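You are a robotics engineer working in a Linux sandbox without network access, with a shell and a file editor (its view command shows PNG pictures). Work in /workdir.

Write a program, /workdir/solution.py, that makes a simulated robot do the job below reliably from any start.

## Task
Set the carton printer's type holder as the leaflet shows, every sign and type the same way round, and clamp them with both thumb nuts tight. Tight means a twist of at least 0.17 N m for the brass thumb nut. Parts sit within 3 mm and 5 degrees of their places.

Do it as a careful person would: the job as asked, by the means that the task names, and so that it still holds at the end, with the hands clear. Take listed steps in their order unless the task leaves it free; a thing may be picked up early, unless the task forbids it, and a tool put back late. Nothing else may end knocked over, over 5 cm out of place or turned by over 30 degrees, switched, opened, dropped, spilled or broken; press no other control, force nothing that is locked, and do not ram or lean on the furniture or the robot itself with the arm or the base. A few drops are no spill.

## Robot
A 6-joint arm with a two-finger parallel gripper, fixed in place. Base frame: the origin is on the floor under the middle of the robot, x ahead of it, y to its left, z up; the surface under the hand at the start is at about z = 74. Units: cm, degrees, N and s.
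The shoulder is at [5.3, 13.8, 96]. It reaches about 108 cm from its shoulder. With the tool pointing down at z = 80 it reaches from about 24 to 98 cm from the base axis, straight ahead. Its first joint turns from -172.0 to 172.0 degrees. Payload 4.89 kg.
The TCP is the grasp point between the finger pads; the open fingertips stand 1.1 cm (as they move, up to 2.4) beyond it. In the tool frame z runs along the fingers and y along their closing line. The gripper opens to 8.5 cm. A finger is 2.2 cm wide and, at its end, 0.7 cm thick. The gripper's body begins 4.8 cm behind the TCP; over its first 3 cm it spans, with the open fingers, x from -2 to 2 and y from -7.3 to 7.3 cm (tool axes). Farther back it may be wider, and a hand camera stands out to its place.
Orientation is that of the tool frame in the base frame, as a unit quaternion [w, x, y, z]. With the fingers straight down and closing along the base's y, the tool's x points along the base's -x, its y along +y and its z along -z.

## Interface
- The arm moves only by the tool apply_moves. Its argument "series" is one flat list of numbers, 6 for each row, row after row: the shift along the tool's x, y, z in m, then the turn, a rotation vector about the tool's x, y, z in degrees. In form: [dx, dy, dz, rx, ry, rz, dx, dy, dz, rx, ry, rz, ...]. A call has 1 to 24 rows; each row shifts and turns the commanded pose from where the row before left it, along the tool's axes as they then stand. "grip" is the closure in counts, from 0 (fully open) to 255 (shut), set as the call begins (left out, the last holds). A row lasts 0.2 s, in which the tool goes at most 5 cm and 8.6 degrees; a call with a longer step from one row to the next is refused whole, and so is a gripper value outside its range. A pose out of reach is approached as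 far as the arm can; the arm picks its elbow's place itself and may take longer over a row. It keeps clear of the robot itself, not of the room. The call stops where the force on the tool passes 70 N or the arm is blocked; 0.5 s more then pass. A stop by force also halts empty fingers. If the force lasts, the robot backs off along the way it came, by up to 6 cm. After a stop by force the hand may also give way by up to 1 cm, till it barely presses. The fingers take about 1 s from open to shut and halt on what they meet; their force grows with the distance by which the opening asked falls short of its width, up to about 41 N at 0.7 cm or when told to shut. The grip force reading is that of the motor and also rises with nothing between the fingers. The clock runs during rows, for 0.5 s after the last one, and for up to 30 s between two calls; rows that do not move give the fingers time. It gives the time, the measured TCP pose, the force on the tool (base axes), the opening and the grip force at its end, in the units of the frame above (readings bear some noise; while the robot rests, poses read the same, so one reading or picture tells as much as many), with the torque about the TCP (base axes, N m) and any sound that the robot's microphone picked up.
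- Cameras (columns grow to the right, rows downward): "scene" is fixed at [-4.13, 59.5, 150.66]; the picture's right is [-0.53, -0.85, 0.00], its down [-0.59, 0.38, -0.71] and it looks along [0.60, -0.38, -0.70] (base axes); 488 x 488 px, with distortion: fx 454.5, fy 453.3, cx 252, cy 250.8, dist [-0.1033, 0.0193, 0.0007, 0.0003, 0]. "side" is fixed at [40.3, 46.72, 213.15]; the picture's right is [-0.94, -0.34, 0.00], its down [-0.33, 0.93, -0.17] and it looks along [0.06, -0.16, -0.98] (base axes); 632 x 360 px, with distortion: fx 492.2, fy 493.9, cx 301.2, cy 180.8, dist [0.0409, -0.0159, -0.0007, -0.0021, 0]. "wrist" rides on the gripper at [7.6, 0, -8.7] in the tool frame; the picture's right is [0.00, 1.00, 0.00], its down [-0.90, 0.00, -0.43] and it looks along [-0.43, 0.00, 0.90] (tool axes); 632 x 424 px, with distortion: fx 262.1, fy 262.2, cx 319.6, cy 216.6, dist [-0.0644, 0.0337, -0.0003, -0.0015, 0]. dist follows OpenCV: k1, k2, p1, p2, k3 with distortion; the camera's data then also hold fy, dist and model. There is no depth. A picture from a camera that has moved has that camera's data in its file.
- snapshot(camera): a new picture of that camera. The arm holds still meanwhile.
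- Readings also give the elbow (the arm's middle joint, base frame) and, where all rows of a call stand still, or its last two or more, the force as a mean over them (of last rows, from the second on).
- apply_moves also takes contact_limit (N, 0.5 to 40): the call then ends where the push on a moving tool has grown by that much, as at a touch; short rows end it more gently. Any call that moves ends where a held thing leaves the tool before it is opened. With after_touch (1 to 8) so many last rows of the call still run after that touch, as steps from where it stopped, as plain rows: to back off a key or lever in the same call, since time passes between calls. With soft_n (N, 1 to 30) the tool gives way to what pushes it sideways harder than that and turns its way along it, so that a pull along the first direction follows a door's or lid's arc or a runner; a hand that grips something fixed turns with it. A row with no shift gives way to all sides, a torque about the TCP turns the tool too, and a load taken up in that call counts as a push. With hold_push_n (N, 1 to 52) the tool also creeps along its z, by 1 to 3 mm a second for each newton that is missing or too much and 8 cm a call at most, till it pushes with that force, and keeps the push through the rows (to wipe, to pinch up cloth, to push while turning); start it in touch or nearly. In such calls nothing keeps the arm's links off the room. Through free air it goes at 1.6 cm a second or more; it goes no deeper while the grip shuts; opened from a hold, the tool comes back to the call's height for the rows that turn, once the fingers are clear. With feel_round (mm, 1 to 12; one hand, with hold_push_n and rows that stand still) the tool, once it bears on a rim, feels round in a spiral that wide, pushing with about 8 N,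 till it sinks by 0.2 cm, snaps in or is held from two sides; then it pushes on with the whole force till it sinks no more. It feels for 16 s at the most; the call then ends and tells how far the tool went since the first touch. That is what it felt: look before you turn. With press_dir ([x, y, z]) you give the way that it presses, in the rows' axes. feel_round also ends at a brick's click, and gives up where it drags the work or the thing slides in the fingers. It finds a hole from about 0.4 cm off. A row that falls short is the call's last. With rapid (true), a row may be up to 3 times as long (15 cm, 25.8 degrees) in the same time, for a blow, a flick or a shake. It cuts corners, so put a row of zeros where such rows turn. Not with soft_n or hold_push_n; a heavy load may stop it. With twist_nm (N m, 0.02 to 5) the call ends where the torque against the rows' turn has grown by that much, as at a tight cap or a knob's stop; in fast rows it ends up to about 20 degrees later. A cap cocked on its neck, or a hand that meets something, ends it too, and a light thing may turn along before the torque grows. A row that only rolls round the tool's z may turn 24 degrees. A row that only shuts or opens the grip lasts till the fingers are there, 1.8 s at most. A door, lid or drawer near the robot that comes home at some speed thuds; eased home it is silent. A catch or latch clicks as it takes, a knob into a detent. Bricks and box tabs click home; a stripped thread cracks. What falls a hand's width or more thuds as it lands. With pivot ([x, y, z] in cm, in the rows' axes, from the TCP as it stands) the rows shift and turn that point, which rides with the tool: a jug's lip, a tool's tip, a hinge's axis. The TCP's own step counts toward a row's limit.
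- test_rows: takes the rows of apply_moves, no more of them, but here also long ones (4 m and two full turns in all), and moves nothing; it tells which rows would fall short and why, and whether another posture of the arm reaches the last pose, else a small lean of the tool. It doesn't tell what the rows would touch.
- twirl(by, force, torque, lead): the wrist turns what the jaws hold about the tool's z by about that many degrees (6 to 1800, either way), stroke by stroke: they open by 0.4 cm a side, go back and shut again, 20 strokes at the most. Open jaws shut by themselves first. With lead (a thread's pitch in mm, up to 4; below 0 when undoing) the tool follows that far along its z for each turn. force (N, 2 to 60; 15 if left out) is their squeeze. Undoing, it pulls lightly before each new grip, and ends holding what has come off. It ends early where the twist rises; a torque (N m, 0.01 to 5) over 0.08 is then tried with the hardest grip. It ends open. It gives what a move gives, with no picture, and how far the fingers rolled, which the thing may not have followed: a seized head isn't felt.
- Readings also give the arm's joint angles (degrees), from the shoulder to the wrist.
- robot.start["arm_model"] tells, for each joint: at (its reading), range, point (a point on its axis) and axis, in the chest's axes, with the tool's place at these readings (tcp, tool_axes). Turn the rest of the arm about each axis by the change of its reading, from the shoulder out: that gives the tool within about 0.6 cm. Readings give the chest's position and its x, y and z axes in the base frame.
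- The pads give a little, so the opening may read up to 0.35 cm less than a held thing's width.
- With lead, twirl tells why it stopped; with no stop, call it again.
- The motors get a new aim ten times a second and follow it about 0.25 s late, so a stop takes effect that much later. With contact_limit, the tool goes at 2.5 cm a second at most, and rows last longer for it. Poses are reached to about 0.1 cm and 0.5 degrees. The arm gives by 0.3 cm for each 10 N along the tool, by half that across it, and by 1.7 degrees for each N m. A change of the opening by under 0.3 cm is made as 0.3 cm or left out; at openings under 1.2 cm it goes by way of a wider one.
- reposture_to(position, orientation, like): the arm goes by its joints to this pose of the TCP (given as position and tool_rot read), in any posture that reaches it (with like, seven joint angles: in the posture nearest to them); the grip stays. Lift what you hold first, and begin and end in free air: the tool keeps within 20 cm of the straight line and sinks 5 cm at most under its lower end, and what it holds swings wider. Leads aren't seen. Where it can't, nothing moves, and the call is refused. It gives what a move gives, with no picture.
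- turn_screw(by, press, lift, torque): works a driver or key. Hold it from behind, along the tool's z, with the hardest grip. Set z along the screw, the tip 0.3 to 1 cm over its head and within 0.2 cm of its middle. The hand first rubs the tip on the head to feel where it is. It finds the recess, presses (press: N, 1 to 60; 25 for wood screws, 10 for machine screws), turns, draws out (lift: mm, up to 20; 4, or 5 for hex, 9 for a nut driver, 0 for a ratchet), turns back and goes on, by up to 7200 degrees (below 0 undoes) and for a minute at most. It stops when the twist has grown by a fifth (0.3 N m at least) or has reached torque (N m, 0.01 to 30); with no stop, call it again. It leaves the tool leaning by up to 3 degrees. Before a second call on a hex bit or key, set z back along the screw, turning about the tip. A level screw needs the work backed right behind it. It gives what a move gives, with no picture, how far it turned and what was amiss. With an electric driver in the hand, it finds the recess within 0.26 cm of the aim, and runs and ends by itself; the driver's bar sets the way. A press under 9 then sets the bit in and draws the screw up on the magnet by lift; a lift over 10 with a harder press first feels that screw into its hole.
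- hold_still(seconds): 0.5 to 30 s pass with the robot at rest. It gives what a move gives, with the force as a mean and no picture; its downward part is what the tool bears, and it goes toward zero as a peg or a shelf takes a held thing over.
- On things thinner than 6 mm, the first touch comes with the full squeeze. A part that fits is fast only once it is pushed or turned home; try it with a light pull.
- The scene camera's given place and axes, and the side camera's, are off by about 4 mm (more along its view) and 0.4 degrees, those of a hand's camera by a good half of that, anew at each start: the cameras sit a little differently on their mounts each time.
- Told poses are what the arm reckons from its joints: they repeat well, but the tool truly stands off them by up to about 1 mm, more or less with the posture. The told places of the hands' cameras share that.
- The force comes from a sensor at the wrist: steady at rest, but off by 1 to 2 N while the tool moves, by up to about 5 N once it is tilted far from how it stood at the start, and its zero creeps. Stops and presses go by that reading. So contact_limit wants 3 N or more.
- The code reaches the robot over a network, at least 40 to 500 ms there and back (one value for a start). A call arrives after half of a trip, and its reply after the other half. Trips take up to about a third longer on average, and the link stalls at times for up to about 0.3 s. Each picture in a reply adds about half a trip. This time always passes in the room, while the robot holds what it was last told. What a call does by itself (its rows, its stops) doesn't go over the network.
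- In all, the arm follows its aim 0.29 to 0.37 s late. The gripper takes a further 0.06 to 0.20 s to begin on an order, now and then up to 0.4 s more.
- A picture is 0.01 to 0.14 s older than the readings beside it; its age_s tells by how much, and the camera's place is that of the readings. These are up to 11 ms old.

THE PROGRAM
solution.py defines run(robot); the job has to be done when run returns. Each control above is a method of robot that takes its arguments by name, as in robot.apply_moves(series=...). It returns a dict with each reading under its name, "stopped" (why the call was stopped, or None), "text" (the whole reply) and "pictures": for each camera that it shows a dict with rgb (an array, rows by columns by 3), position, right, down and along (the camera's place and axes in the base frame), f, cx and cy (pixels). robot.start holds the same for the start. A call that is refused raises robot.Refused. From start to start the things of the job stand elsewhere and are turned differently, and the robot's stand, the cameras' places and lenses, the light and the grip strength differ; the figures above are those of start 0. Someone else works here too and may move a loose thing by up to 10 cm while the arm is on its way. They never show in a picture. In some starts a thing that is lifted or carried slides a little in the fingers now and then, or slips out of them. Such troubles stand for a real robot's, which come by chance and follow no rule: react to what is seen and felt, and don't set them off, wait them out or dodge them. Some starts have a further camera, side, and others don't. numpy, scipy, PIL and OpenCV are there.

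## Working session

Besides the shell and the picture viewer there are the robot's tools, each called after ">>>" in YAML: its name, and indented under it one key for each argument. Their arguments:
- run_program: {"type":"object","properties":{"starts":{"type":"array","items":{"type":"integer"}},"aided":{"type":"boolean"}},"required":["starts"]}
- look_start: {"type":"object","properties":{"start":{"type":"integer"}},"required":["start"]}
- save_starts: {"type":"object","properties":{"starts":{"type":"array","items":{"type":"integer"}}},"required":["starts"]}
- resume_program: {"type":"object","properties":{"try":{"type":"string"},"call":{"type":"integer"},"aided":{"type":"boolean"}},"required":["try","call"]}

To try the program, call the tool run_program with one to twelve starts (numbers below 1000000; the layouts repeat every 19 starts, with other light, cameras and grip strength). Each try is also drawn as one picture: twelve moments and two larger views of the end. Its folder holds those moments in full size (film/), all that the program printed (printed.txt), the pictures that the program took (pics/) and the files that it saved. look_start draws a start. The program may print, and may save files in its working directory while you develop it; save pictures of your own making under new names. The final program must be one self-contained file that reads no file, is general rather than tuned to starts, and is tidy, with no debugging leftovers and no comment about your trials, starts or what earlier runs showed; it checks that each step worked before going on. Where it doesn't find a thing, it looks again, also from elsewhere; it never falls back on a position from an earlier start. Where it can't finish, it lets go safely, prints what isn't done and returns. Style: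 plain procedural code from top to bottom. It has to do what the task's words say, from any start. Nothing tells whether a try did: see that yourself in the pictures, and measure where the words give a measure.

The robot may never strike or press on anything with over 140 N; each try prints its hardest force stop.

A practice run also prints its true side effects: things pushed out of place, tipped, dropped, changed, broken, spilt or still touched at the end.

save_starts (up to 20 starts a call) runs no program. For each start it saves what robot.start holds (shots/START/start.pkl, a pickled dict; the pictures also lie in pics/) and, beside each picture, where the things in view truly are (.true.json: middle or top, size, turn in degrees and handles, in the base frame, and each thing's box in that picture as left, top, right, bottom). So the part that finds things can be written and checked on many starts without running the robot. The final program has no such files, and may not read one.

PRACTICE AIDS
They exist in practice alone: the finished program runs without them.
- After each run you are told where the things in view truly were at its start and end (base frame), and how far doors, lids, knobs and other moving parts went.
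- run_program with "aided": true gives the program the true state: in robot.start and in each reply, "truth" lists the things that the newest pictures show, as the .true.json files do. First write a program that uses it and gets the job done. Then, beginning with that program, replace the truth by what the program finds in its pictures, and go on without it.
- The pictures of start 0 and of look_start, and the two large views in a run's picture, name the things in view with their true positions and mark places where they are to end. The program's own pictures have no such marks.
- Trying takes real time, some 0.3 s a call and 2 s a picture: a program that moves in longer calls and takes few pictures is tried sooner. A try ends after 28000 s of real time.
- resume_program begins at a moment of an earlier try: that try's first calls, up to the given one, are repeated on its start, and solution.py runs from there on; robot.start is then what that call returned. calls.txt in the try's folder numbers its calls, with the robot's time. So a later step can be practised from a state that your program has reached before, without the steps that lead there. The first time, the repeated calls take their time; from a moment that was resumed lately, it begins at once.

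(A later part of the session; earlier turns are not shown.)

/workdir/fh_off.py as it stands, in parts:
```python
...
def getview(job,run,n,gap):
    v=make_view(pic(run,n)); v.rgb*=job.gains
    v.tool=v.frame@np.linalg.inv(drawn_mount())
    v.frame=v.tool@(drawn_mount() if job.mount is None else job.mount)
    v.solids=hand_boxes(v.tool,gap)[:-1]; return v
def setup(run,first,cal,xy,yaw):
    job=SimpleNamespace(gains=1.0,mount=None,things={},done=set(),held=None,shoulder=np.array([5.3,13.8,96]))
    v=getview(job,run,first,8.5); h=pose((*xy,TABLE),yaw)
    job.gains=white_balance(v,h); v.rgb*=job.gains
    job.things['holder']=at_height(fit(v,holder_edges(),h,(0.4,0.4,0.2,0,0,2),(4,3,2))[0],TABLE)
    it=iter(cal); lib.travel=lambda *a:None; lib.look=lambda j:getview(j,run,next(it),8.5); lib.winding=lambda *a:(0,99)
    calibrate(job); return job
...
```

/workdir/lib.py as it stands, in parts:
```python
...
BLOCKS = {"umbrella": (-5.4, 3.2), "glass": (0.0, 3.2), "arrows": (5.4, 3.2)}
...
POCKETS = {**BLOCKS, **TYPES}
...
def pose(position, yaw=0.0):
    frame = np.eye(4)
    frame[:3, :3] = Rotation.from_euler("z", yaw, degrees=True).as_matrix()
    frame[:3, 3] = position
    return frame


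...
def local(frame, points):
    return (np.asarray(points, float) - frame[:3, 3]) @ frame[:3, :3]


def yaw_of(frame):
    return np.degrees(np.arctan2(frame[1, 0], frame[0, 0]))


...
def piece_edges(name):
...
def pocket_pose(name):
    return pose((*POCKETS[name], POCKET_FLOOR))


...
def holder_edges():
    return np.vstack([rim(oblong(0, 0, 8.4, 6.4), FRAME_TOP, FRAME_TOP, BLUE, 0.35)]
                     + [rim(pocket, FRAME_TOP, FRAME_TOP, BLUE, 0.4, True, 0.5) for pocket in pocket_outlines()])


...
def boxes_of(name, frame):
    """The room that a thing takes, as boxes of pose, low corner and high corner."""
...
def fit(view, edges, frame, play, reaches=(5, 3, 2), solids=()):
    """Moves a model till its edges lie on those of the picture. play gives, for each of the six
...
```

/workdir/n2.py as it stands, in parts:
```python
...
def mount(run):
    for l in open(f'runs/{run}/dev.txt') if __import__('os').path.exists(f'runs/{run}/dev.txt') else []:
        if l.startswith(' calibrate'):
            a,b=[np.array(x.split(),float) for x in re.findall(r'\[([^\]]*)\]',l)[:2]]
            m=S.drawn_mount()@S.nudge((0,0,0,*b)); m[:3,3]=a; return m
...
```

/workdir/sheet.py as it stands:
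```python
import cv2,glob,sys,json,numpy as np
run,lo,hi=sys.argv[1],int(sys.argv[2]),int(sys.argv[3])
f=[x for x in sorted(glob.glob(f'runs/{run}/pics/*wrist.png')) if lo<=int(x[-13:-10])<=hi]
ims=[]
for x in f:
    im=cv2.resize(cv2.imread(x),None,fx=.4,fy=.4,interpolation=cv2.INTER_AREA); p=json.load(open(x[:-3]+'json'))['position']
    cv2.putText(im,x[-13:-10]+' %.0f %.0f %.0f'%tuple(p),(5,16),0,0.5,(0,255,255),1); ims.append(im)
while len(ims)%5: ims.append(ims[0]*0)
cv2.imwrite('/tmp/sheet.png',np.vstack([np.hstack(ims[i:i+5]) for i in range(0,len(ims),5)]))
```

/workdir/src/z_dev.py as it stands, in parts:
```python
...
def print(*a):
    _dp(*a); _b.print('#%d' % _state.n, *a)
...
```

View /tmp/sheet.png

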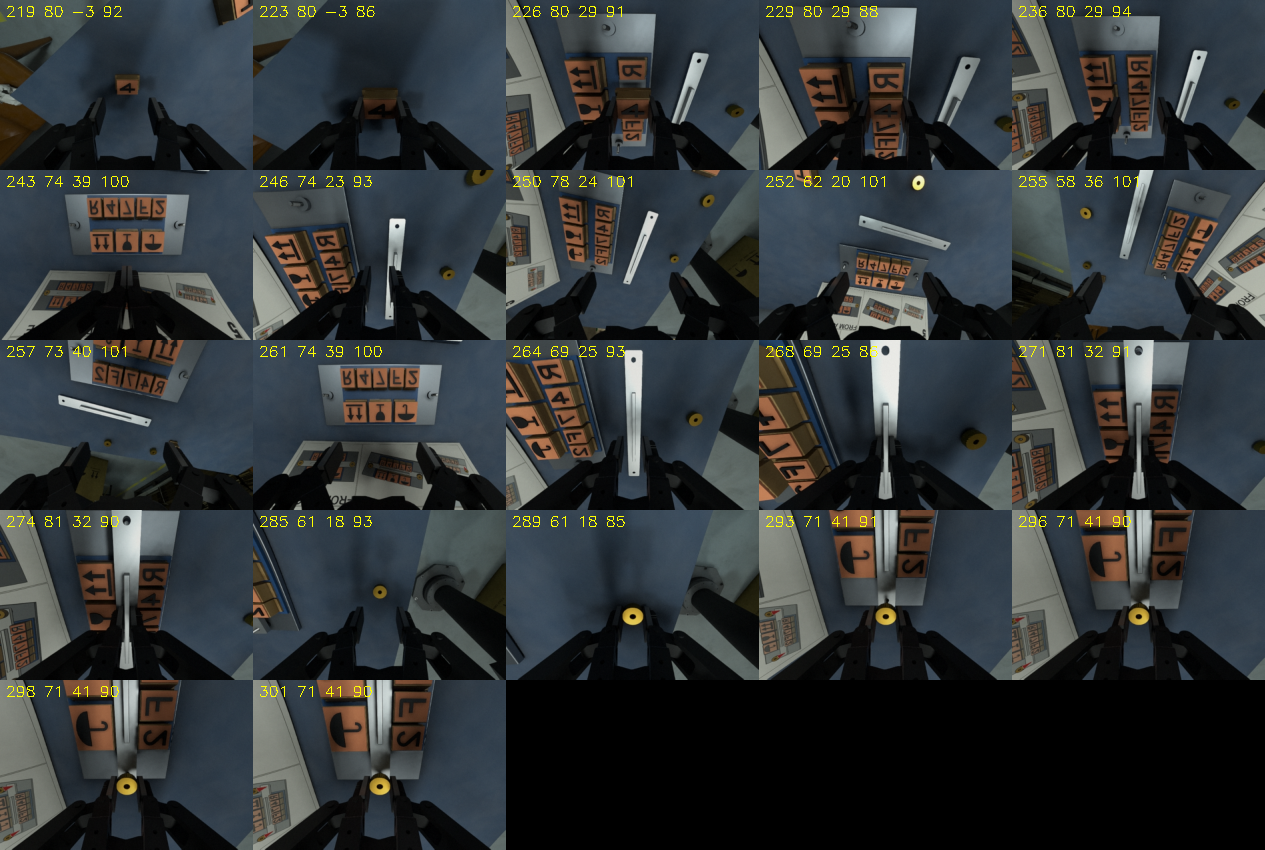

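>>> run_program:
  starts: [131,132,133,134,135,136,137]

```text
start 131: the program ran to its end; ended at 935 s after 325 calls; force stops 0; side effects: none; picture: runs/036_start131/film.png
truly, at the start (base frame, cm): type holder middle [67.8, 22.3, 76.0], turned -55.0 degrees; arrows block middle [43.8, 58.3, 75.5], turned 88.0 degrees; glass block middle [46.6, 35.5, 75.5], turned 91.0 degrees; umbrella block middle [51.6, 52.2, 75.5], turned -143.0 degrees; letter ar type middle [66.3, -12.8, 75.5], turned -145.0 degrees; figure four type middle [93.8, 8.3, 75.5], turned -96.0 degrees; figure seven type middle [82.8, -13.5, 75.5], turned 178.0 degrees; letter ef type middle [39.0, 29.2, 75.5], turned 105.0 degrees; figure two type middle [79.5, -3.0, 75.5], turned 71.0 degrees; clamp bar middle [54.5, 9.3, 74.9], turned -48.0 degrees; brass thumb nut middle [43.2, 44.5, 74.7], turned -68.0 degrees; brass thumb nut middle [46.0, 9.1, 74.7], turned 116.0 degrees; letter tee type middle [66.5, -4.2, 75.5], turned -45.0 degrees
truly, at the end (base frame, cm): type holder middle [67.8, 22.3, 76.0], turned -55.0 degrees; arrows block middle [73.5, 19.8, 76.6], turned -55.0 degrees; glass block middle [70.4, 24.1, 76.6], turned -55.0 degrees; umbrella block middle [67.3, 28.6, 76.6], turned -55.0 degrees; letter ar type middle [68.6, 15.0, 76.6], turned -55.0 degrees; figure four type middle [66.7, 17.5, 76.6], turned -55.0 degrees; figure seven type middle [64.9, 20.2, 76.6], turned -55.0 degrees; letter ef type middle [63.0, 22.8, 76.6], turned -55.0 degrees; figure two type middle [61.2, 25.4, 76.6], turned -55.0 degrees; clamp bar middle [67.5, 22.0, 76.9], turned -55.0 degrees; brass thumb nut middle [74.2, 12.6, 77.4], turned 22.0 degrees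; brass thumb nut middle [60.8, 31.5, 77.4], turned -93.0 degrees; leaflet middle [81.4, 41.2, 87.3], turned -46.0 degrees; letter tee type middle [66.5, -4.2, 75.5], turned -45.0 degrees
one nut withstands 0.35 N m
other nut is not where it was
other nut withstands 0.32 N m
The holder is set and clamped.

start 132: the program ran to its end; ended at 1480 s after 508 calls; force stops 0; side effects: none; picture: runs/036_start132/film.png
truly, at the start (base frame, cm): type holder middle [73.1, 30.4, 76.0], turned -50.0 degrees; arrows block middle [53.4, 42.1, 75.5], turned 150.0 degrees; glass block middle [39.1, 39.7, 75.5], turned -166.0 degrees; umbrella block middle [66.5, 65.3, 75.5], turned 36.0 degrees; letter ar type middle [94.9, 6.1, 75.5], turned 17.0 degrees; figure four type middle [69.6, -3.4, 75.5], turned -59.0 degrees; figure seven type middle [97.9, 14.2, 75.5], turned 99.0 degrees; letter ef type middle [47.6, 49.2, 75.5], turned -44.0 degrees; figure two type middle [82.8, 3.9, 75.5], turned -137.0 degrees; clamp bar middle [62.2, 17.8, 74.9], turned 132.0 degrees; brass thumb nut middle [45.9, 31.9, 74.7], turned -166.0 degrees; brass thumb nut middle [60.9, 11.5, 74.7], turned 77.0 degrees; letter tee type middle [73.5, 2.8, 75.5], turned -45.0 degrees
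truly, at the end (base frame, cm): type holder middle [73.1, 30.4, 76.0], turned -50.0 degrees; arrows block middle [79.0, 28.3, 76.6], turned -50.0 degrees; glass block middle [75.5, 32.5, 76.6], turned -50.0 degrees; umbrella block middle [72.1, 36.6, 76.6], turned -50.0 degrees; letter ar type middle [74.5, 23.2, 76.6], turned -50.0 degrees; figure four type middle [72.3, 25.6, 76.6], turned -50.0 degrees; figure seven type middle [70.3, 28.2, 76.6], turned -50.0 degrees; letter ef type middle [68.2, 30.6, 76.6], turned -50.0 degrees; figure two type middle [66.2, 33.0, 76.6], turned -50.0 degrees; clamp bar middle [72.8, 30.2, 76.9], turned 130.0 degrees; brass thumb nut middle [80.2, 21.3, 77.4], turned 177.0 degrees; brass thumb nut middle [65.3, 39.1, 77.4], turned 21.0 degrees; leaflet middle [90.3, 48.7, 87.3], turned -45.0 degrees; letter tee type middle [73.5, 2.8, 75.5], turned -45.0 degrees
arrows slipped out of the fingers
arrows slipped out of the fingers
umbrella lay awkwardly and is taken afresh from a free place
7 lay awkwardly and is taken afresh from a free place
one nut slipped out of the fingers
one nut withstands 0.20 N m
other nut withstands 0.23 N m
The holder is set and clamped.

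start 133: the program ran to its end; ended at 1019 s after 319 calls; force stops 0; side effects: none; picture: runs/036_start133/film.png
truly, at the start (base frame, cm): type holder middle [58.4, 29.2, 76.0], turned -57.0 degrees; arrows block middle [28.5, 38.6, 75.5], turned -85.0 degrees; glass block middle [29.8, 27.7, 75.5], turned 136.0 degrees; umbrella block middle [41.5, 57.9, 75.5], turned 48.0 degrees; letter ar type middle [74.8, 11.4, 75.5], turned -156.0 degrees; figure four type middle [72.4, -3.7, 75.5], turned -102.0 degrees; figure seven type middle [82.5, 12.7, 75.5], turned 61.0 degrees; letter ef type middle [43.6, 42.2, 75.5], turned 106.0 degrees; figure two type middle [49.3, 5.5, 75.5], turned -78.0 degrees; clamp bar middle [45.4, 21.9, 74.9], turned -51.0 degrees; brass thumb nut middle [45.3, 10.4, 74.7], turned 98.0 degrees; brass thumb nut middle [42.9, 15.5, 74.7], turned -102.0 degrees
truly, at the end (base frame, cm): type holder middle [58.4, 29.2, 76.0], turned -57.0 degrees; arrows block middle [64.0, 26.4, 76.6], turned -57.0 degrees; glass block middle [61.1, 30.9, 76.6], turned -57.0 degrees; umbrella block middle [58.2, 35.5, 76.6], turned -58.0 degrees; letter ar type middle [58.8, 21.9, 76.6], turned -58.0 degrees; figure four type middle [57.1, 24.6, 76.6], turned -57.0 degrees; figure seven type middle [55.4, 27.3, 76.6], turned -57.0 degrees; letter ef type middle [53.7, 29.9, 76.6], turned -57.0 degrees; figure two type middle [51.9, 32.6, 76.6], turned -58.0 degrees; clamp bar middle [58.1, 29.0, 76.9], turned -57.0 degrees; brass thumb nut middle [64.3, 19.2, 77.4], turned 67.0 degrees; brass thumb nut middle [51.8, 38.8, 77.4], turned 48.0 degrees; leaflet middle [73.8, 51.3, 87.3], turned -51.0 degrees; letter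 tee type middle [59.4, 2.8, 75.5], turned -45.0 degrees
one nut withstands 0.35 N m
other nut withstands 0.32 N m
The holder is set and clamped.

start 134: the program ran to its end; ended at 955 s after 331 calls; force stops 0; side effects: none; picture: runs/036_start134/film.png
truly, at the start (base frame, cm): type holder middle [61.0, 25.0, 76.0], turned -47.0 degrees; arrows block middle [26.1, 38.0, 75.5], turned 77.0 degrees; glass block middle [45.6, 39.9, 75.5], turned 10.0 degrees; umbrella block middle [31.5, 51.3, 75.5], turned 141.0 degrees; letter ar type middle [74.5, -11.7, 75.5], turned -121.0 degrees; figure four type middle [80.7, 7.7, 75.5], turned -155.0 degrees; figure seven type middle [72.7, 5.1, 75.5], turned 53.0 degrees; letter ef type middle [37.9, 37.2, 75.5], turned -33.0 degrees; figure two type middle [82.2, 16.2, 75.5], turned -125.0 degrees; clamp bar middle [47.1, 17.6, 74.9], turned -45.0 degrees; brass thumb nut middle [57.0, 44.4, 74.7], turned 92.0 degrees; brass thumb nut middle [68.8, 33.4, 74.7], turned 37.0 degrees
truly, at the end (base frame, cm): type holder middle [61.0, 25.0, 76.0], turned -47.0 degrees; arrows block middle [67.1, 23.4, 76.6], turned -47.0 degrees; glass block middle [63.4, 27.3, 76.6], turned -47.0 degrees; umbrella block middle [59.7, 31.2, 76.6], turned -46.0 degrees; letter ar type middle [62.9, 17.9, 76.6], turned -47.0 degrees; figure four type middle [60.6, 20.3, 76.6], turned -47.0 degrees; figure seven type middle [58.4, 22.6, 76.6], turned -46.0 degrees; letter ef type middle [56.2, 24.9, 76.6], turned -47.0 degrees; figure two type middle [54.1, 27.3, 76.6], turned -46.0 degrees; clamp bar middle [60.7, 24.8, 76.9], turned -47.0 degrees; brass thumb nut middle [68.7, 16.3, 77.4], turned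 -33.0 degrees; brass thumb nut middle [52.8, 33.2, 77.4], turned 169.0 degrees; leaflet middle [78.2, 46.8, 87.3], turned -35.0 degrees; letter tee type middle [62.9, -0.7, 75.5], turned -45.0 degrees
4 slipped out of the fingers
the fingers did not close on bar as they should
one nut withstands 0.40 N m
other nut withstands 0.44 N m
The holder is set and clamped.

start 135: the program ran to its end; ended at 1229 s after 437 calls; force stops 0; side effects: none; picture: runs/036_start135/film.png
truly, at the start (base frame, cm): type holder middle [70.0, 34.3, 76.0], turned -46.0 degrees; arrows block middle [37.0, 41.0, 75.5], turned -84.0 degrees; glass block middle [50.3, 47.3, 75.5], turned -175.0 degrees; umbrella block middle [44.5, 62.6, 75.5], turned 54.0 degrees; letter ar type middle [96.7, 16.4, 75.5], turned 150.0 degrees; figure four type middle [94.9, 8.7, 75.5], turned 3.0 degrees; figure seven type middle [73.8, 3.6, 75.5], turned 132.0 degrees; letter ef type middle [45.2, 52.8, 75.5], turned 117.0 degrees; figure two type middle [52.9, 17.1, 75.5], turned -62.0 degrees; clamp bar middle [60.5, 26.7, 74.9], turned 126.0 degrees; brass thumb nut middle [89.5, 25.1, 74.7], turned 36.0 degrees; brass thumb nut middle [79.0, 14.5, 74.7], turned -67.0 degrees
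truly, at the end (base frame, cm): type holder middle [70.0, 34.3, 76.0], turned -46.0 degrees; arrows block middle [76.1, 32.6, 76.6], turned -47.0 degrees; glass block middle [72.3, 36.5, 76.6], turned -46.0 degrees; umbrella block middle [68.6, 40.4, 76.6], turned -47.0 degrees; letter ar type middle [71.8, 27.1, 76.6], turned -46.0 degrees; figure four type middle [69.6, 29.5, 76.6], turned -46.0 degrees; figure seven type middle [67.4, 31.8, 76.6], turned -47.0 degrees; letter ef type middle [65.2, 34.1, 76.6], turned -46.0 degrees; figure two type middle [63.0, 36.4, 76.6], turned -46.0 degrees; clamp bar middle [69.8, 34.0, 76.9], turned 133.0 degrees; brass thumb nut middle [77.7, 25.6, 77.4], turned -60.0 degrees; brass thumb nut middle [61.7, 42.4, 77.4], turned -100.0 degrees; leaflet middle [91.0, 43.9, 87.3], turned -46.0 degrees; letter tee type middle [70.0, 6.4, 75.5], turned -45.0 degrees
R lay awkwardly and is taken afresh from a free place
R has not gone home in its pocket
one nut withstands 0.26 N m
other nut withstands 0.24 N m
The holder is set and clamped.

start 136: the program ran to its end; ended at 1267 s after 402 calls; force stops 0; side effects: none; picture: runs/036_start136/film.png
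truly, at the start (base frame, cm): type holder middle [61.4, 28.5, 76.0], turned -55.0 degrees; arrows block middle [32.5, 44.2, 75.5], turned -80.0 degrees; glass block middle [29.4, 25.1, 75.5], turned 36.0 degrees; umbrella block middle [56.4, 52.3, 75.5], turned 150.0 degrees; letter ar type middle [78.6, 16.0, 75.5], turned -138.0 degrees; figure four type middle [82.2, 4.0, 75.5], turned -45.0 degrees; figure seven type middle [95.4, 2.4, 75.5], turned 98.0 degrees; letter ef type middle [41.9, 42.8, 75.5], turned -157.0 degrees; figure two type middle [79.5, -5.8, 75.5], turned 165.0 degrees; clamp bar middle [50.4, 17.2, 74.9], turned -37.0 degrees; brass thumb nut middle [57.6, 0.4, 74.7], turned 15.0 degrees; brass thumb nut middle [46.5, 6.3, 74.7], turned -124.0 degrees
truly, at the end (base frame, cm): type holder middle [61.4, 28.5, 76.0], turned -55.0 degrees; arrows block middle [67.0, 25.8, 76.6], turned -55.0 degrees; glass block middle [64.0, 30.2, 76.6], turned -56.0 degrees; umbrella block middle [61.0, 34.7, 76.6], turned -55.0 degrees; letter ar type middle [62.0, 21.1, 76.6], turned -55.0 degrees; figure four type middle [60.2, 23.8, 76.6], turned -55.0 degrees; figure seven type middle [58.4, 26.4, 76.6], turned -55.0 degrees; letter ef type middle [56.6, 29.0, 76.6], turned -55.0 degrees; figure two type middle [54.8, 31.7, 76.6], turned -55.0 degrees; clamp bar middle [61.0, 28.1, 76.9], turned -55.0 degrees; brass thumb nut middle [67.6, 18.7, 77.4], turned -8.0 degrees; brass thumb nut middle [54.4, 37.8, 77.4], turned 25.0 degrees; leaflet middle [87.1, 37.4, 87.3], turned -45.0 degrees; letter tee type middle [66.5, -4.2, 75.5], turned -45.0 degrees
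arrows has not gone home in its pocket
2 slipped out of the fingers
other nut withstands 0.24 N m
one nut withstands 0.23 N m
The holder is set and clamped.

start 137: the program ran to its end; ended at 863 s after 296 calls; force stops 0; side effects: none; picture: runs/036_start137/film.png
truly, at the start (base frame, cm): type holder middle [62.0, 22.9, 76.0], turned -42.0 degrees; arrows block middle [38.3, 40.9, 75.5], turned 90.0 degrees; glass block middle [36.6, 22.2, 75.5], turned 175.0 degrees; umbrella block middle [33.8, 33.0, 75.5], turned -41.0 degrees; letter ar type middle [56.6, 0.9, 75.5], turned -177.0 degrees; figure four type middle [79.6, 12.3, 75.5], turned 126.0 degrees; figure seven type middle [84.7, -1.1, 75.5], turned 16.0 degrees; letter ef type middle [42.8, 16.1, 75.5], turned 91.0 degrees; figure two type middle [79.8, 3.2, 75.5], turned 46.0 degrees; clamp bar middle [52.0, 16.6, 74.9], turned -45.0 degrees; brass thumb nut middle [62.9, 38.3, 74.7], turned -35.0 degrees; brass thumb nut middle [47.2, 43.9, 74.7], turned -134.0 degrees
truly, at the end (base frame, cm): type holder middle [62.0, 22.9, 76.0], turned -42.0 degrees; arrows block middle [68.1, 21.7, 76.6], turned -42.0 degrees; glass block middle [64.1, 25.2, 76.6], turned -42.0 degrees; umbrella block middle [60.2, 28.9, 76.6], turned -42.0 degrees; letter ar type middle [64.3, 15.9, 76.6], turned -42.0 degrees; figure four type middle [62.0, 18.1, 76.6], turned -42.0 degrees; figure seven type middle [59.5, 20.2, 76.6], turned -42.0 degrees; letter ef type middle [57.1, 22.4, 76.6], turned -42.0 degrees; figure two type middle [54.7, 24.5, 76.6], turned -42.0 degrees; clamp bar middle [61.7, 22.6, 76.9], turned -42.0 degrees; brass thumb nut middle [53.1, 30.4,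 77.4], turned -74.0 degrees; brass thumb nut middle [70.3, 14.8, 77.4], turned -166.0 degrees; leaflet middle [82.8, 41.6, 87.3], turned -44.0 degrees; letter tee type middle [62.9, -0.7, 75.5], turned -45.0 degrees
one nut withstands 0.37 N m
other nut withstands 0.37 N m
The holder is set and clamped.
```

```bash
cd /workdir && export OMP_NUM_THREADS=1 && cat runs/036_start135/printed.txt; ls runs/036_start135 runs/036_start135/film; cat > endcheck.py <<'E'
import numpy as np
# holder; arrows, glass, umbrella, R, 4, 7, F, 2, bar (x y yaw); two nuts (x y)
D={124:"53.5 30.6 -42;59.6 29.3 -42;55.6 32.9 -42;51.7 36.5 -42;55.8 23.6 -42;53.4 25.7 -42;51.0 27.9 -43;48.7 30.1 -42;46.3 32.2 -42;53.3 30.2 137;61.8 22.5;44.7 38.1",
125:"65.1 38.3 -42;71.3 37.1 -42;67.3 40.6 -42;63.3 44.3 -42;67.5 31.4 -42;65.1 33.5 -42;62.7 35.6 -42;60.3 37.7 -42;58.0 39.9 -41;64.9 37.9 138;73.5 30.2;56.2 45.7",
126:"60.2 38.0 -48;66.2 36.2 -48;62.6 40.2 -48;59.0 44.2 -47;61.9 30.9 -48;59.7 33.3 -48;57.6 35.5 -48;55.4 37.9 -48;53.3 40.3 -48;60.0 37.8 -48;67.7 29.2;52.1 46.3",
127:"74.3 38.8 -42;80.4 37.5 -42;76.5 41.1 -42;72.4 44.8 -42;76.7 31.8 -42;74.3 34.0 -42;71.9 36.1 -42;69.5 38.3 -42;67.2 40.4 -42;74.0 38.5 -42;82.6 30.7;65.4 46.3",
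128:"63.5 31.7 -51;69.4 29.6 -50;66.0 33.8 -51;62.6 37.9 -50;64.7 24.5 -51;62.8 27.0 -51;60.7 29.4 -51;58.6 31.9 -51;56.7 34.4 -51;63.2 31.5 -51;70.5 22.5;55.8 40.4",
129:"67.9 36.4 -43;73.9 35.0 -43;70.1 38.7 -43;66.2 42.5 -43;70.1 29.4 -43;67.7 31.6 -43;65.3 33.8 -44;63.0 36.0 -43;60.8 38.2 -43;67.6 36.1 137;76.0 28.2;59.2 44.1",
130:"53.0 24.2 -49;59.0 22.2 -48;55.5 26.3 -49;51.8 30.3 -48;54.6 17.0 -49;52.4 19.4 -49;50.3 21.7 -48;48.2 24.1 -49;46.1 26.6 -48;52.7 23.9 -49;60.4 15.2;45.1 32.6",
131:"67.8 22.3 -55;73.5 19.8 -55;70.4 24.1 -55;67.3 28.6 -55;68.6 15.0 -55;66.7 17.5 -55;64.9 20.2 -55;63.0 22.8 -55;61.2 25.4 -55;67.5 22.0 -55;74.2 12.6;60.8 31.5",
132:"73.1 30.4 -50;79.0 28.3 -50;75.5 32.5 -50;72.1 36.6 -50;74.5 23.2 -50;72.3 25.6 -50;70.3 28.2 -50;68.2 30.6 -50;66.2 33.0 -50;72.8 30.2 130;80.2 21.3;65.3 39.1",
133:"58.4 29.2 -57;64.0 26.4 -57;61.1 30.9 -57;58.2 35.5 -58;58.8 21.9 -58;57.1 24.6 -57;55.4 27.3 -57;53.7 29.9 -57;51.9 32.6 -58;58.1 29.0 -57;64.3 19.2;51.8 38.8",
134:"61.0 25.0 -47;67.1 23.4 -47;63.4 27.3 -47;59.7 31.2 -46;62.9 17.9 -47;60.6 20.3 -47;58.4 22.6 -46;56.2 24.9 -47;54.1 27.3 -46;60.7 24.8 -47;68.7 16.3;52.8 33.2",
135:"70.0 34.3 -46;76.1 32.6 -47;72.3 36.5 -46;68.6 40.4 -47;71.8 27.1 -46;69.6 29.5 -46;67.4 31.8 -47;65.2 34.1 -46;63.0 36.4 -46;69.8 34.0 133;77.7 25.6;61.7 42.4",
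136:"61.4 28.5 -55;67.0 25.8 -55;64.0 30.2 -56;61.0 34.7 -55;62.0 21.1 -55;60.2 23.8 -55;58.4 26.4 -55;56.6 29.0 -55;54.8 31.7 -55;61.0 28.1 -55;67.6 18.7;54.4 37.8",
137:"62.0 22.9 -42;68.1 21.7 -42;64.1 25.2 -42;60.2 28.9 -42;64.3 15.9 -42;62.0 18.1 -42;59.5 20.2 -42;57.1 22.4 -42;54.7 24.5 -42;61.7 22.6 -42;70.3 14.8;53.1 30.4"}
P=np.array([(5.4,3.2),(0,3.2),(-5.4,3.2),(6.4,-3.6),(3.2,-3.6),(0,-3.6),(-3.2,-3.6),(-6.4,-3.6),(0,-.4),(11.6,-.4),(-11.6,-.4)])
for s,t in D.items():
    r=[list(map(float,x.split())) for x in t.split(';')]; h=r[0]; a=np.radians(h[2]); R=np.array([[np.cos(a),-np.sin(a)],[np.sin(a),np.cos(a)]])
    d=np.linalg.norm((np.array([x[:2] for x in r[1:]])-h[:2])@R-P,axis=1)
    print(s,'worst offset %.2f cm'%d.max(),'worst turn',max([abs(x[2]-h[2]) for x in r[1:9]]+[abs((r[9][2]-h[2]+90)%180-90)]))
E
python endcheck.py; python sheet.py 036_start136 30 130; cp /tmp/sheet.png /tmp/sheet136.png;  python sheet.py 036_start135 215 345
```

```text
R lay awkwardly and is taken afresh from a free place
R has not gone home in its pocket
one nut withstands 0.26 N m
other nut withstands 0.24 N m
The holder is set and clamped.
runs/036_start135:
calls.txt
film
film.png
pics
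printed.txt
solution.py

runs/036_start135/film:
00_0s.png
01_33s.png
02_77s.png
03_105s.png
04_150s.png
05_215s.png
06_310s.png
07_439s.png
08_641s.png
09_840s.png
10_1030s.png
11_1229s.png
124 worst offset 0.12 cm worst turn 1.0
125 worst offset 0.12 cm worst turn 1.0
126 worst offset 0.12 cm worst turn 1.0
127 worst offset 0.10 cm worst turn 0.0
128 worst offset 0.11 cm worst turn 1.0
129 worst offset 0.15 cm worst turn 1.0
130 worst offset 0.15 cm worst turn 1.0
131 worst offset 0.11 cm worst turn 0.0
132 worst offset 0.12 cm worst turn 0.0
133 worst offset 0.10 cm worst turn 1.0
134 worst offset 0.18 cm worst turn 1.0
135 worst offset 0.11 cm worst turn 1.0
136 worst offset 0.19 cm worst turn 1.0
137 worst offset 0.14 cm worst turn 0.0
```

View /tmp/sheet136.png

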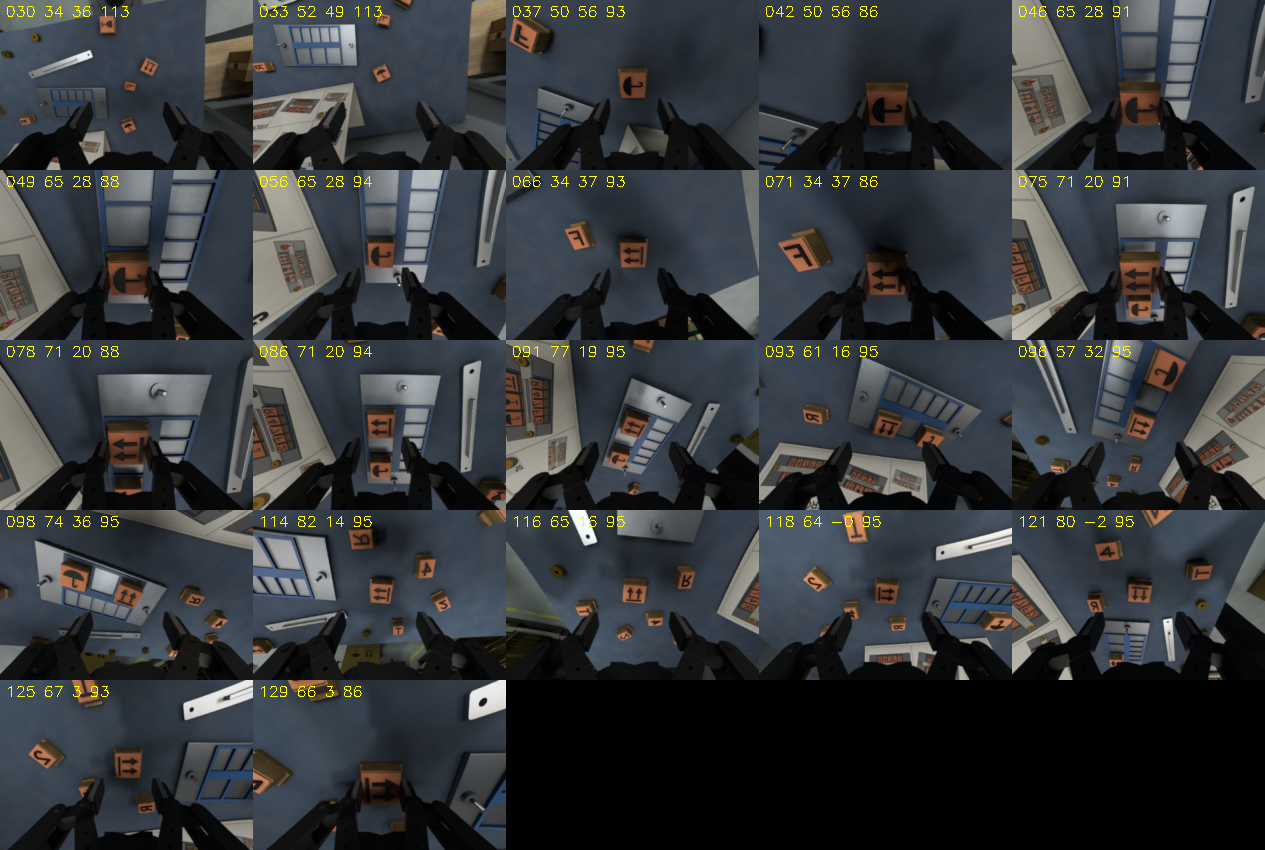

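View /tmp/sheet.png

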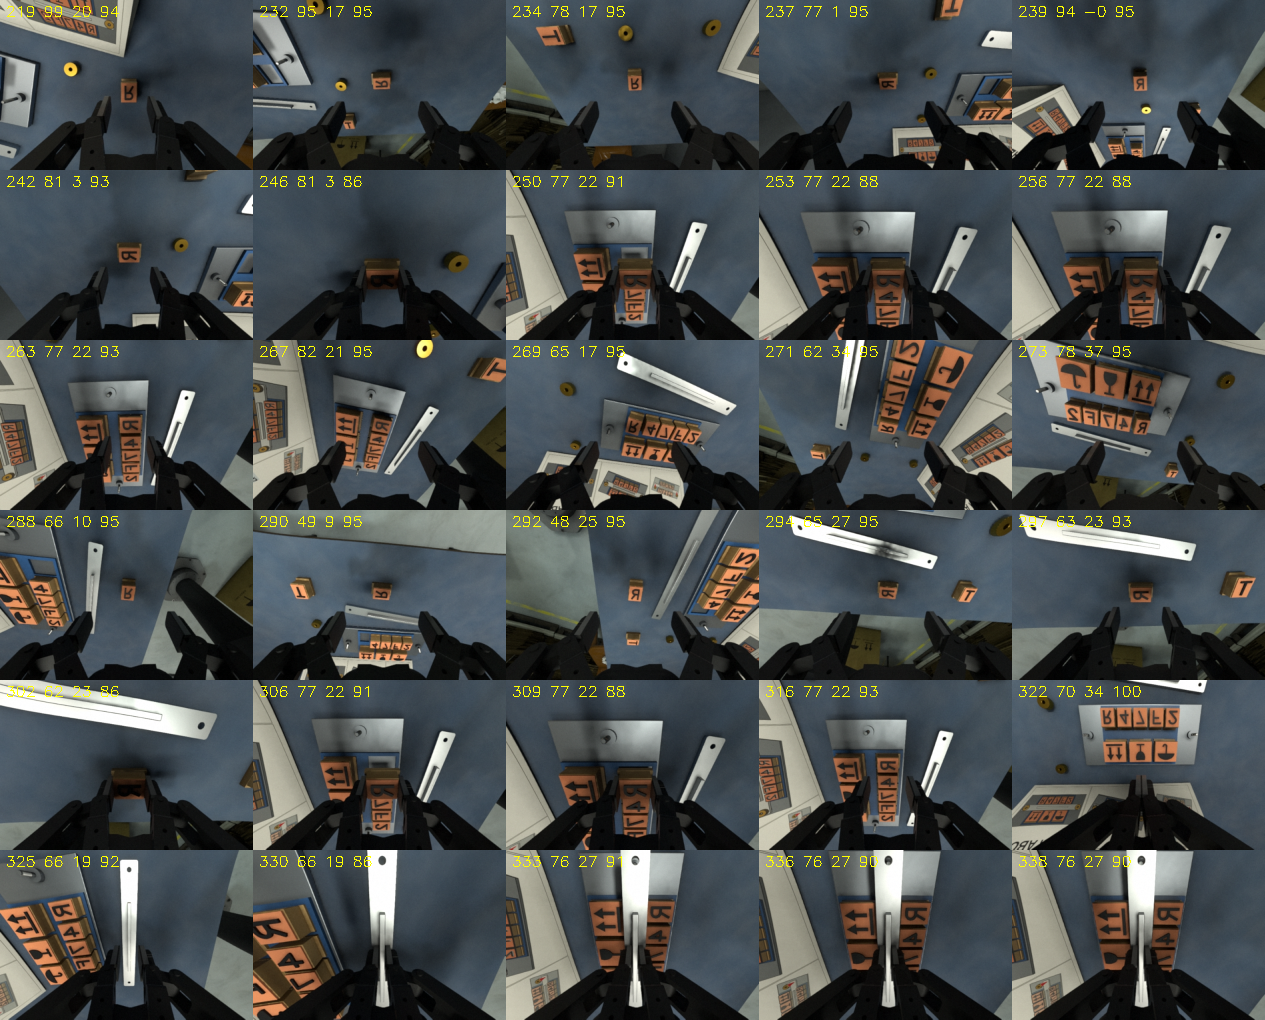

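```bash
cd /workdir && grep -c "" runs/*/printed.txt | wc -l; grep -E "not gone home|not found its" runs/*/printed.txt | cut -c1-120; export OMP_NUM_THREADS=1; cat > nh.py <<'E'
from fh_off import *
import sys
for run,first,cal,xy,yaw,name,ns in (('036_start136',4,None,(61.4,28.5),-55,'arrows',(71,75,78,86)),('036_start135',4,None,(70,34.3),-46,'R',(246,250,253,256,263))):
    import glob
    n=[int(x[-13:-10]) for x in sorted(glob.glob(f'runs/{run}/pics/*wrist.png'))]
    j=setup(run,first,n[2:5],xy,yaw); h=j.things['holder']; print(run,j.mount[:3,3],h[:3,3],yaw_of(h))
    for k in ns[1:]:
        v=getview(j,run,k,4.4 if name in BLOCKS else 3.6)
        solids=boxes_of(name,h@pose((*POCKETS[name],2.0)))
        a,qa=fit(v,holder_edges(),h,(0.07,0.07,0.07,0,0,0.15),(4,3),solids); b,qb=fit(v,holder_edges(),h,(0.07,0.07,0,0,0,0.15),(4,2),solids)
        best=max((fit(v,piece_edges(name),h@pose((POCKETS[name][0]+dx,POCKETS[name][1],z)),(0.3,0.3,0.3,2,2,2),(6,3,2)) for z in np.arange(1.1,5.6,0.4) for dx in (0,-.3,.3)),key=lambda p:p[1])
        rel=np.linalg.inv(h@pocket_pose(name))@best[0]
        print('  ',k,'tool',local(h@pocket_pose(name),v.tool[:3,3]),'holder new',local(h,a[:3,3]),'%.2f'%qa,'old',local(h,b[:3,3]),'%.2f'%qb,'piece',rel[:3,3],Rotation.from_matrix(rel[:3,:3]).as_rotvec(degrees=True),'%.2f'%best[1])
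    ims=[cv2.resize(cv2.imread(f'runs/{run}/pics/{k:03d}_wrist.png')[100:380,200:440],None,fx=1.3,fy=1.3) for k in (ns[0],ns[1],ns[-2],ns[-1])]
    cv2.imwrite(f'/tmp/nh_{run}.png',np.hstack(ims))
cv2.imwrite('/tmp/nh.png',np.vstack([cv2.imread(f'/tmp/nh_036_start{s}.png') for s in (136,135)]))
E
python nh.py; sed -n 52,68p runs/036_start136/calls.txt | tr '\n' ';'
```

```text
119
runs/013_start0/printed.txt:4 has not gone home in its pocket
runs/013_start0/printed.txt:4 has not gone home in its pocket
runs/013_start0/printed.txt:4 has not gone home in its pocket
runs/013_start0/printed.txt:4 has not gone home in its pocket
runs/013_start0/printed.txt:4 has not gone home in its pocket
runs/013_start0/printed.txt:4 has not gone home in its pocket
runs/015_start9/printed.txt:#54 arrows has not gone home in its pocket
runs/021_start16/printed.txt:#101 umbrella has not gone home in its pocket
runs/029_start112/printed.txt:umbrella has not gone home in its pocket
runs/029_start112/printed.txt:umbrella has not gone home in its pocket
runs/029_start112/printed.txt:umbrella has not gone home in its pocket
runs/029_start112/printed.txt:glass has not gone home in its pocket
runs/029_start112/printed.txt:glass has not gone home in its pocket
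runs/029_start112/printed.txt:arrows has not gone home in its pocket
runs/029_start112/printed.txt:arrows has not gone home in its pocket
runs/029_start112/printed.txt:arrows has not gone home in its pocket
runs/036_start135/printed.txt:R has not gone home in its pocket
runs/036_start136/printed.txt:arrows has not gone home in its pocket
52 133.8 s apply_moves;53 134.3 s snapshot;54 136.7 s apply_moves;55 142.3 s apply_moves;56 142.7 s snapshot;57 144.5 s apply_moves;58 147.3 s apply_moves;59 147.7 s snapshot;60 150.8 s apply_moves;61 159.1 s apply_moves;62 160.8 s apply_moves;63 162.5 s apply_moves;64 164.0 s apply_moves;65 164.4 s snapshot;66 166.3 s apply_moves;67 168.2 s apply_moves;68 170.3 s apply_moves;Traceback (most recent call last):
  File "/workdir/nh.py", line 6, in <module>
    j=setup(run,first,n[2:5],xy,yaw); h=j.things['holder']; print(run,j.mount[:3,3],h[:3,3],yaw_of(h))
  File "/workdir/fh_off.py", line 14, in setup
    v=getview(job,run,first,8.5); h=pose((*xy,TABLE),yaw)
  File "/workdir/fh_off.py", line 8, in getview
    v=make_view(pic(run,n)); v.rgb*=job.gains
                ~~~^^^^^^^
  File "/workdir/fh_off.py", line 6, in pic
    d=json.load(open(f'runs/{run}/pics/{n:03d}_wrist.json')); d['rgb']=np.array(Image.open(f'runs/{run}/pics/{n:03d}_wrist.png').convert('RGB')); return d
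                ~~~~^^^^^^^^^^^^^^^^^^^^^^^^^^^^^^^^^^^^^^^
FileNotFoundError: [Errno 2] No such file or directory: 'runs/036_start136/pics/004_wrist.json'
```

View /tmp/nh.png

```text
The path /tmp/nh.png does not exist. Please provide a valid path.
```

```bash
cd /workdir && export OMP_NUM_THREADS=1; sed -i 's/setup(run,first,n\[2:5\]/setup(run,n[1],n[2:5]/' nh.py && python nh.py
```

```text
036_start136 [ 7.69 -0.03 -9.18] [61.41 28.37 74.  ] -55.10152821661299
   75 tool [-0.13 -0.    7.61] holder new [-0.02 -0.06  0.06] 0.72 old [-0.04 -0.09  0.  ] 0.67 piece [-0.05 -0.01  4.3 ] [0.19 0.06 0.01] 0.97
   78 tool [-0.01  0.02  4.2 ] holder new [ 0.   -0.04  0.11] 0.88 old [-0.06 -0.11  0.  ] 0.80 piece [0.17 0.02 0.94] [ 0.46 -1.05 -0.29] 0.97
   86 tool [-0.12 -0.09  9.82] holder new [-0.01 -0.03  0.02] 0.94 old [-0.01 -0.03  0.  ] 0.92 piece [ 0.36 -0.06  0.51] [-0.31 -8.28  0.67] 1.00
036_start135 [ 7.38 -0.12 -8.93] [69.96 34.29 74.  ] -46.29278578930172
   250 tool [ 0.01 -0.04  7.59] holder new [-0.09  0.03 -0.11] 0.47 old [-0.05  0.04  0.  ] 0.48 piece [ 0.01 -0.05  4.35] [ 0.08  0.02 -0.2 ] 0.97
   253 tool [0.02 0.01 4.11] holder new [-0.11 -0.    0.01] 0.58 old [-0.12  0.    0.  ] 0.61 piece [ 0.13 -0.02  0.92] [-0.29 -1.25  0.42] 0.99
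   256 tool [-0.11 -0.04  3.97] holder new [-0.09  0.01 -0.  ] 0.57 old [-0.09  0.01  0.  ] 0.59 piece [ 0.01 -0.09  0.77] [-0.6  -1.22  0.06] 0.97
   263 tool [0.19 0.29 9.7 ] holder new [-0.07  0.03 -0.03] 0.49 old [-0.06  0.03  0.  ] 0.49 piece [-0.3   0.03  0.42] [-0.02 14.77 -0.67] 1.00
```

View /tmp/nh.png

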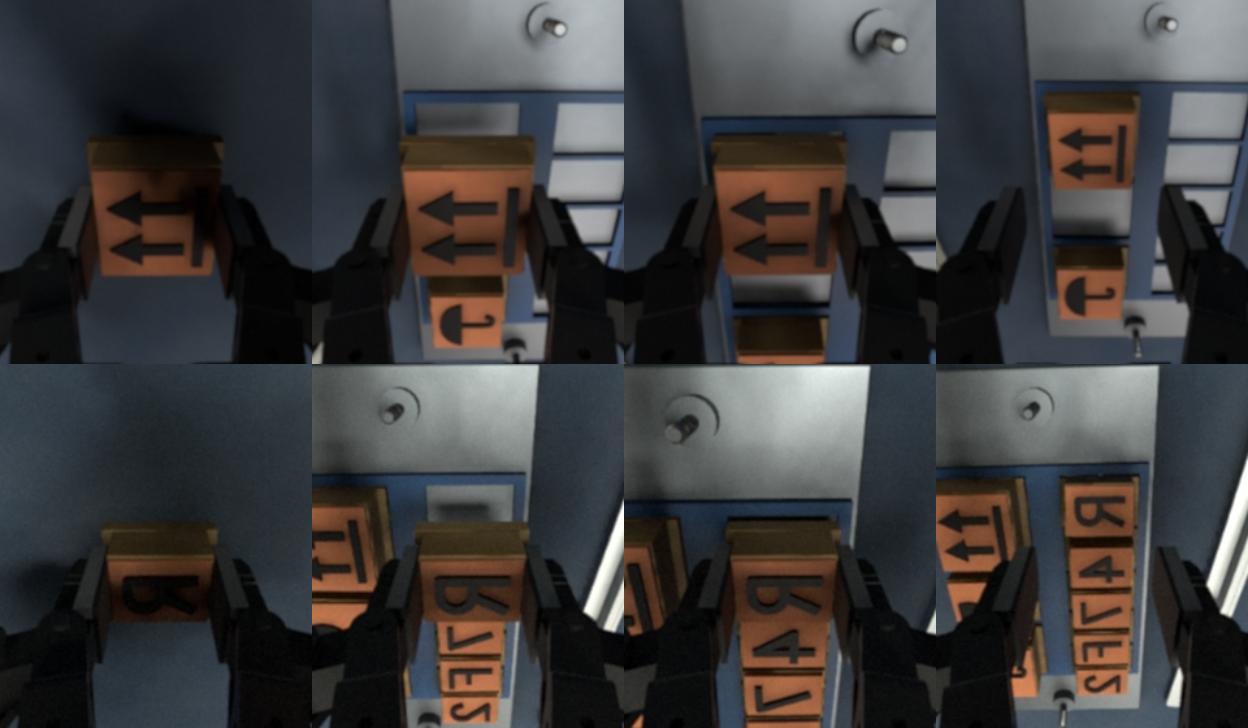

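```bash
cd /workdir && python - <<'E'
import glob,re,collections
for pre in ('027','028','029','031','033','034','035','036'):
    c=collections.Counter()
    for f in glob.glob(f'runs/{pre}_*/calls.txt'):
        s=''.join(l.split()[3][0] for l in open(f))
        for m in re.finditer(r'saas(a+)s(?=aaaaa)',s):
            if len(m[1]) in (4,5): c[len(m[1])]+=1
    print(pre,'straight in',c[4],'felt in',c[5])
E
```

```text
027 straight in 22 felt in 3
028 straight in 25 felt in 3
029 straight in 27 felt in 0
031 straight in 46 felt in 0
033 straight in 12 felt in 3
034 straight in 31 felt in 3
035 straight in 36 felt in 2
036 straight in 32 felt in 1
```

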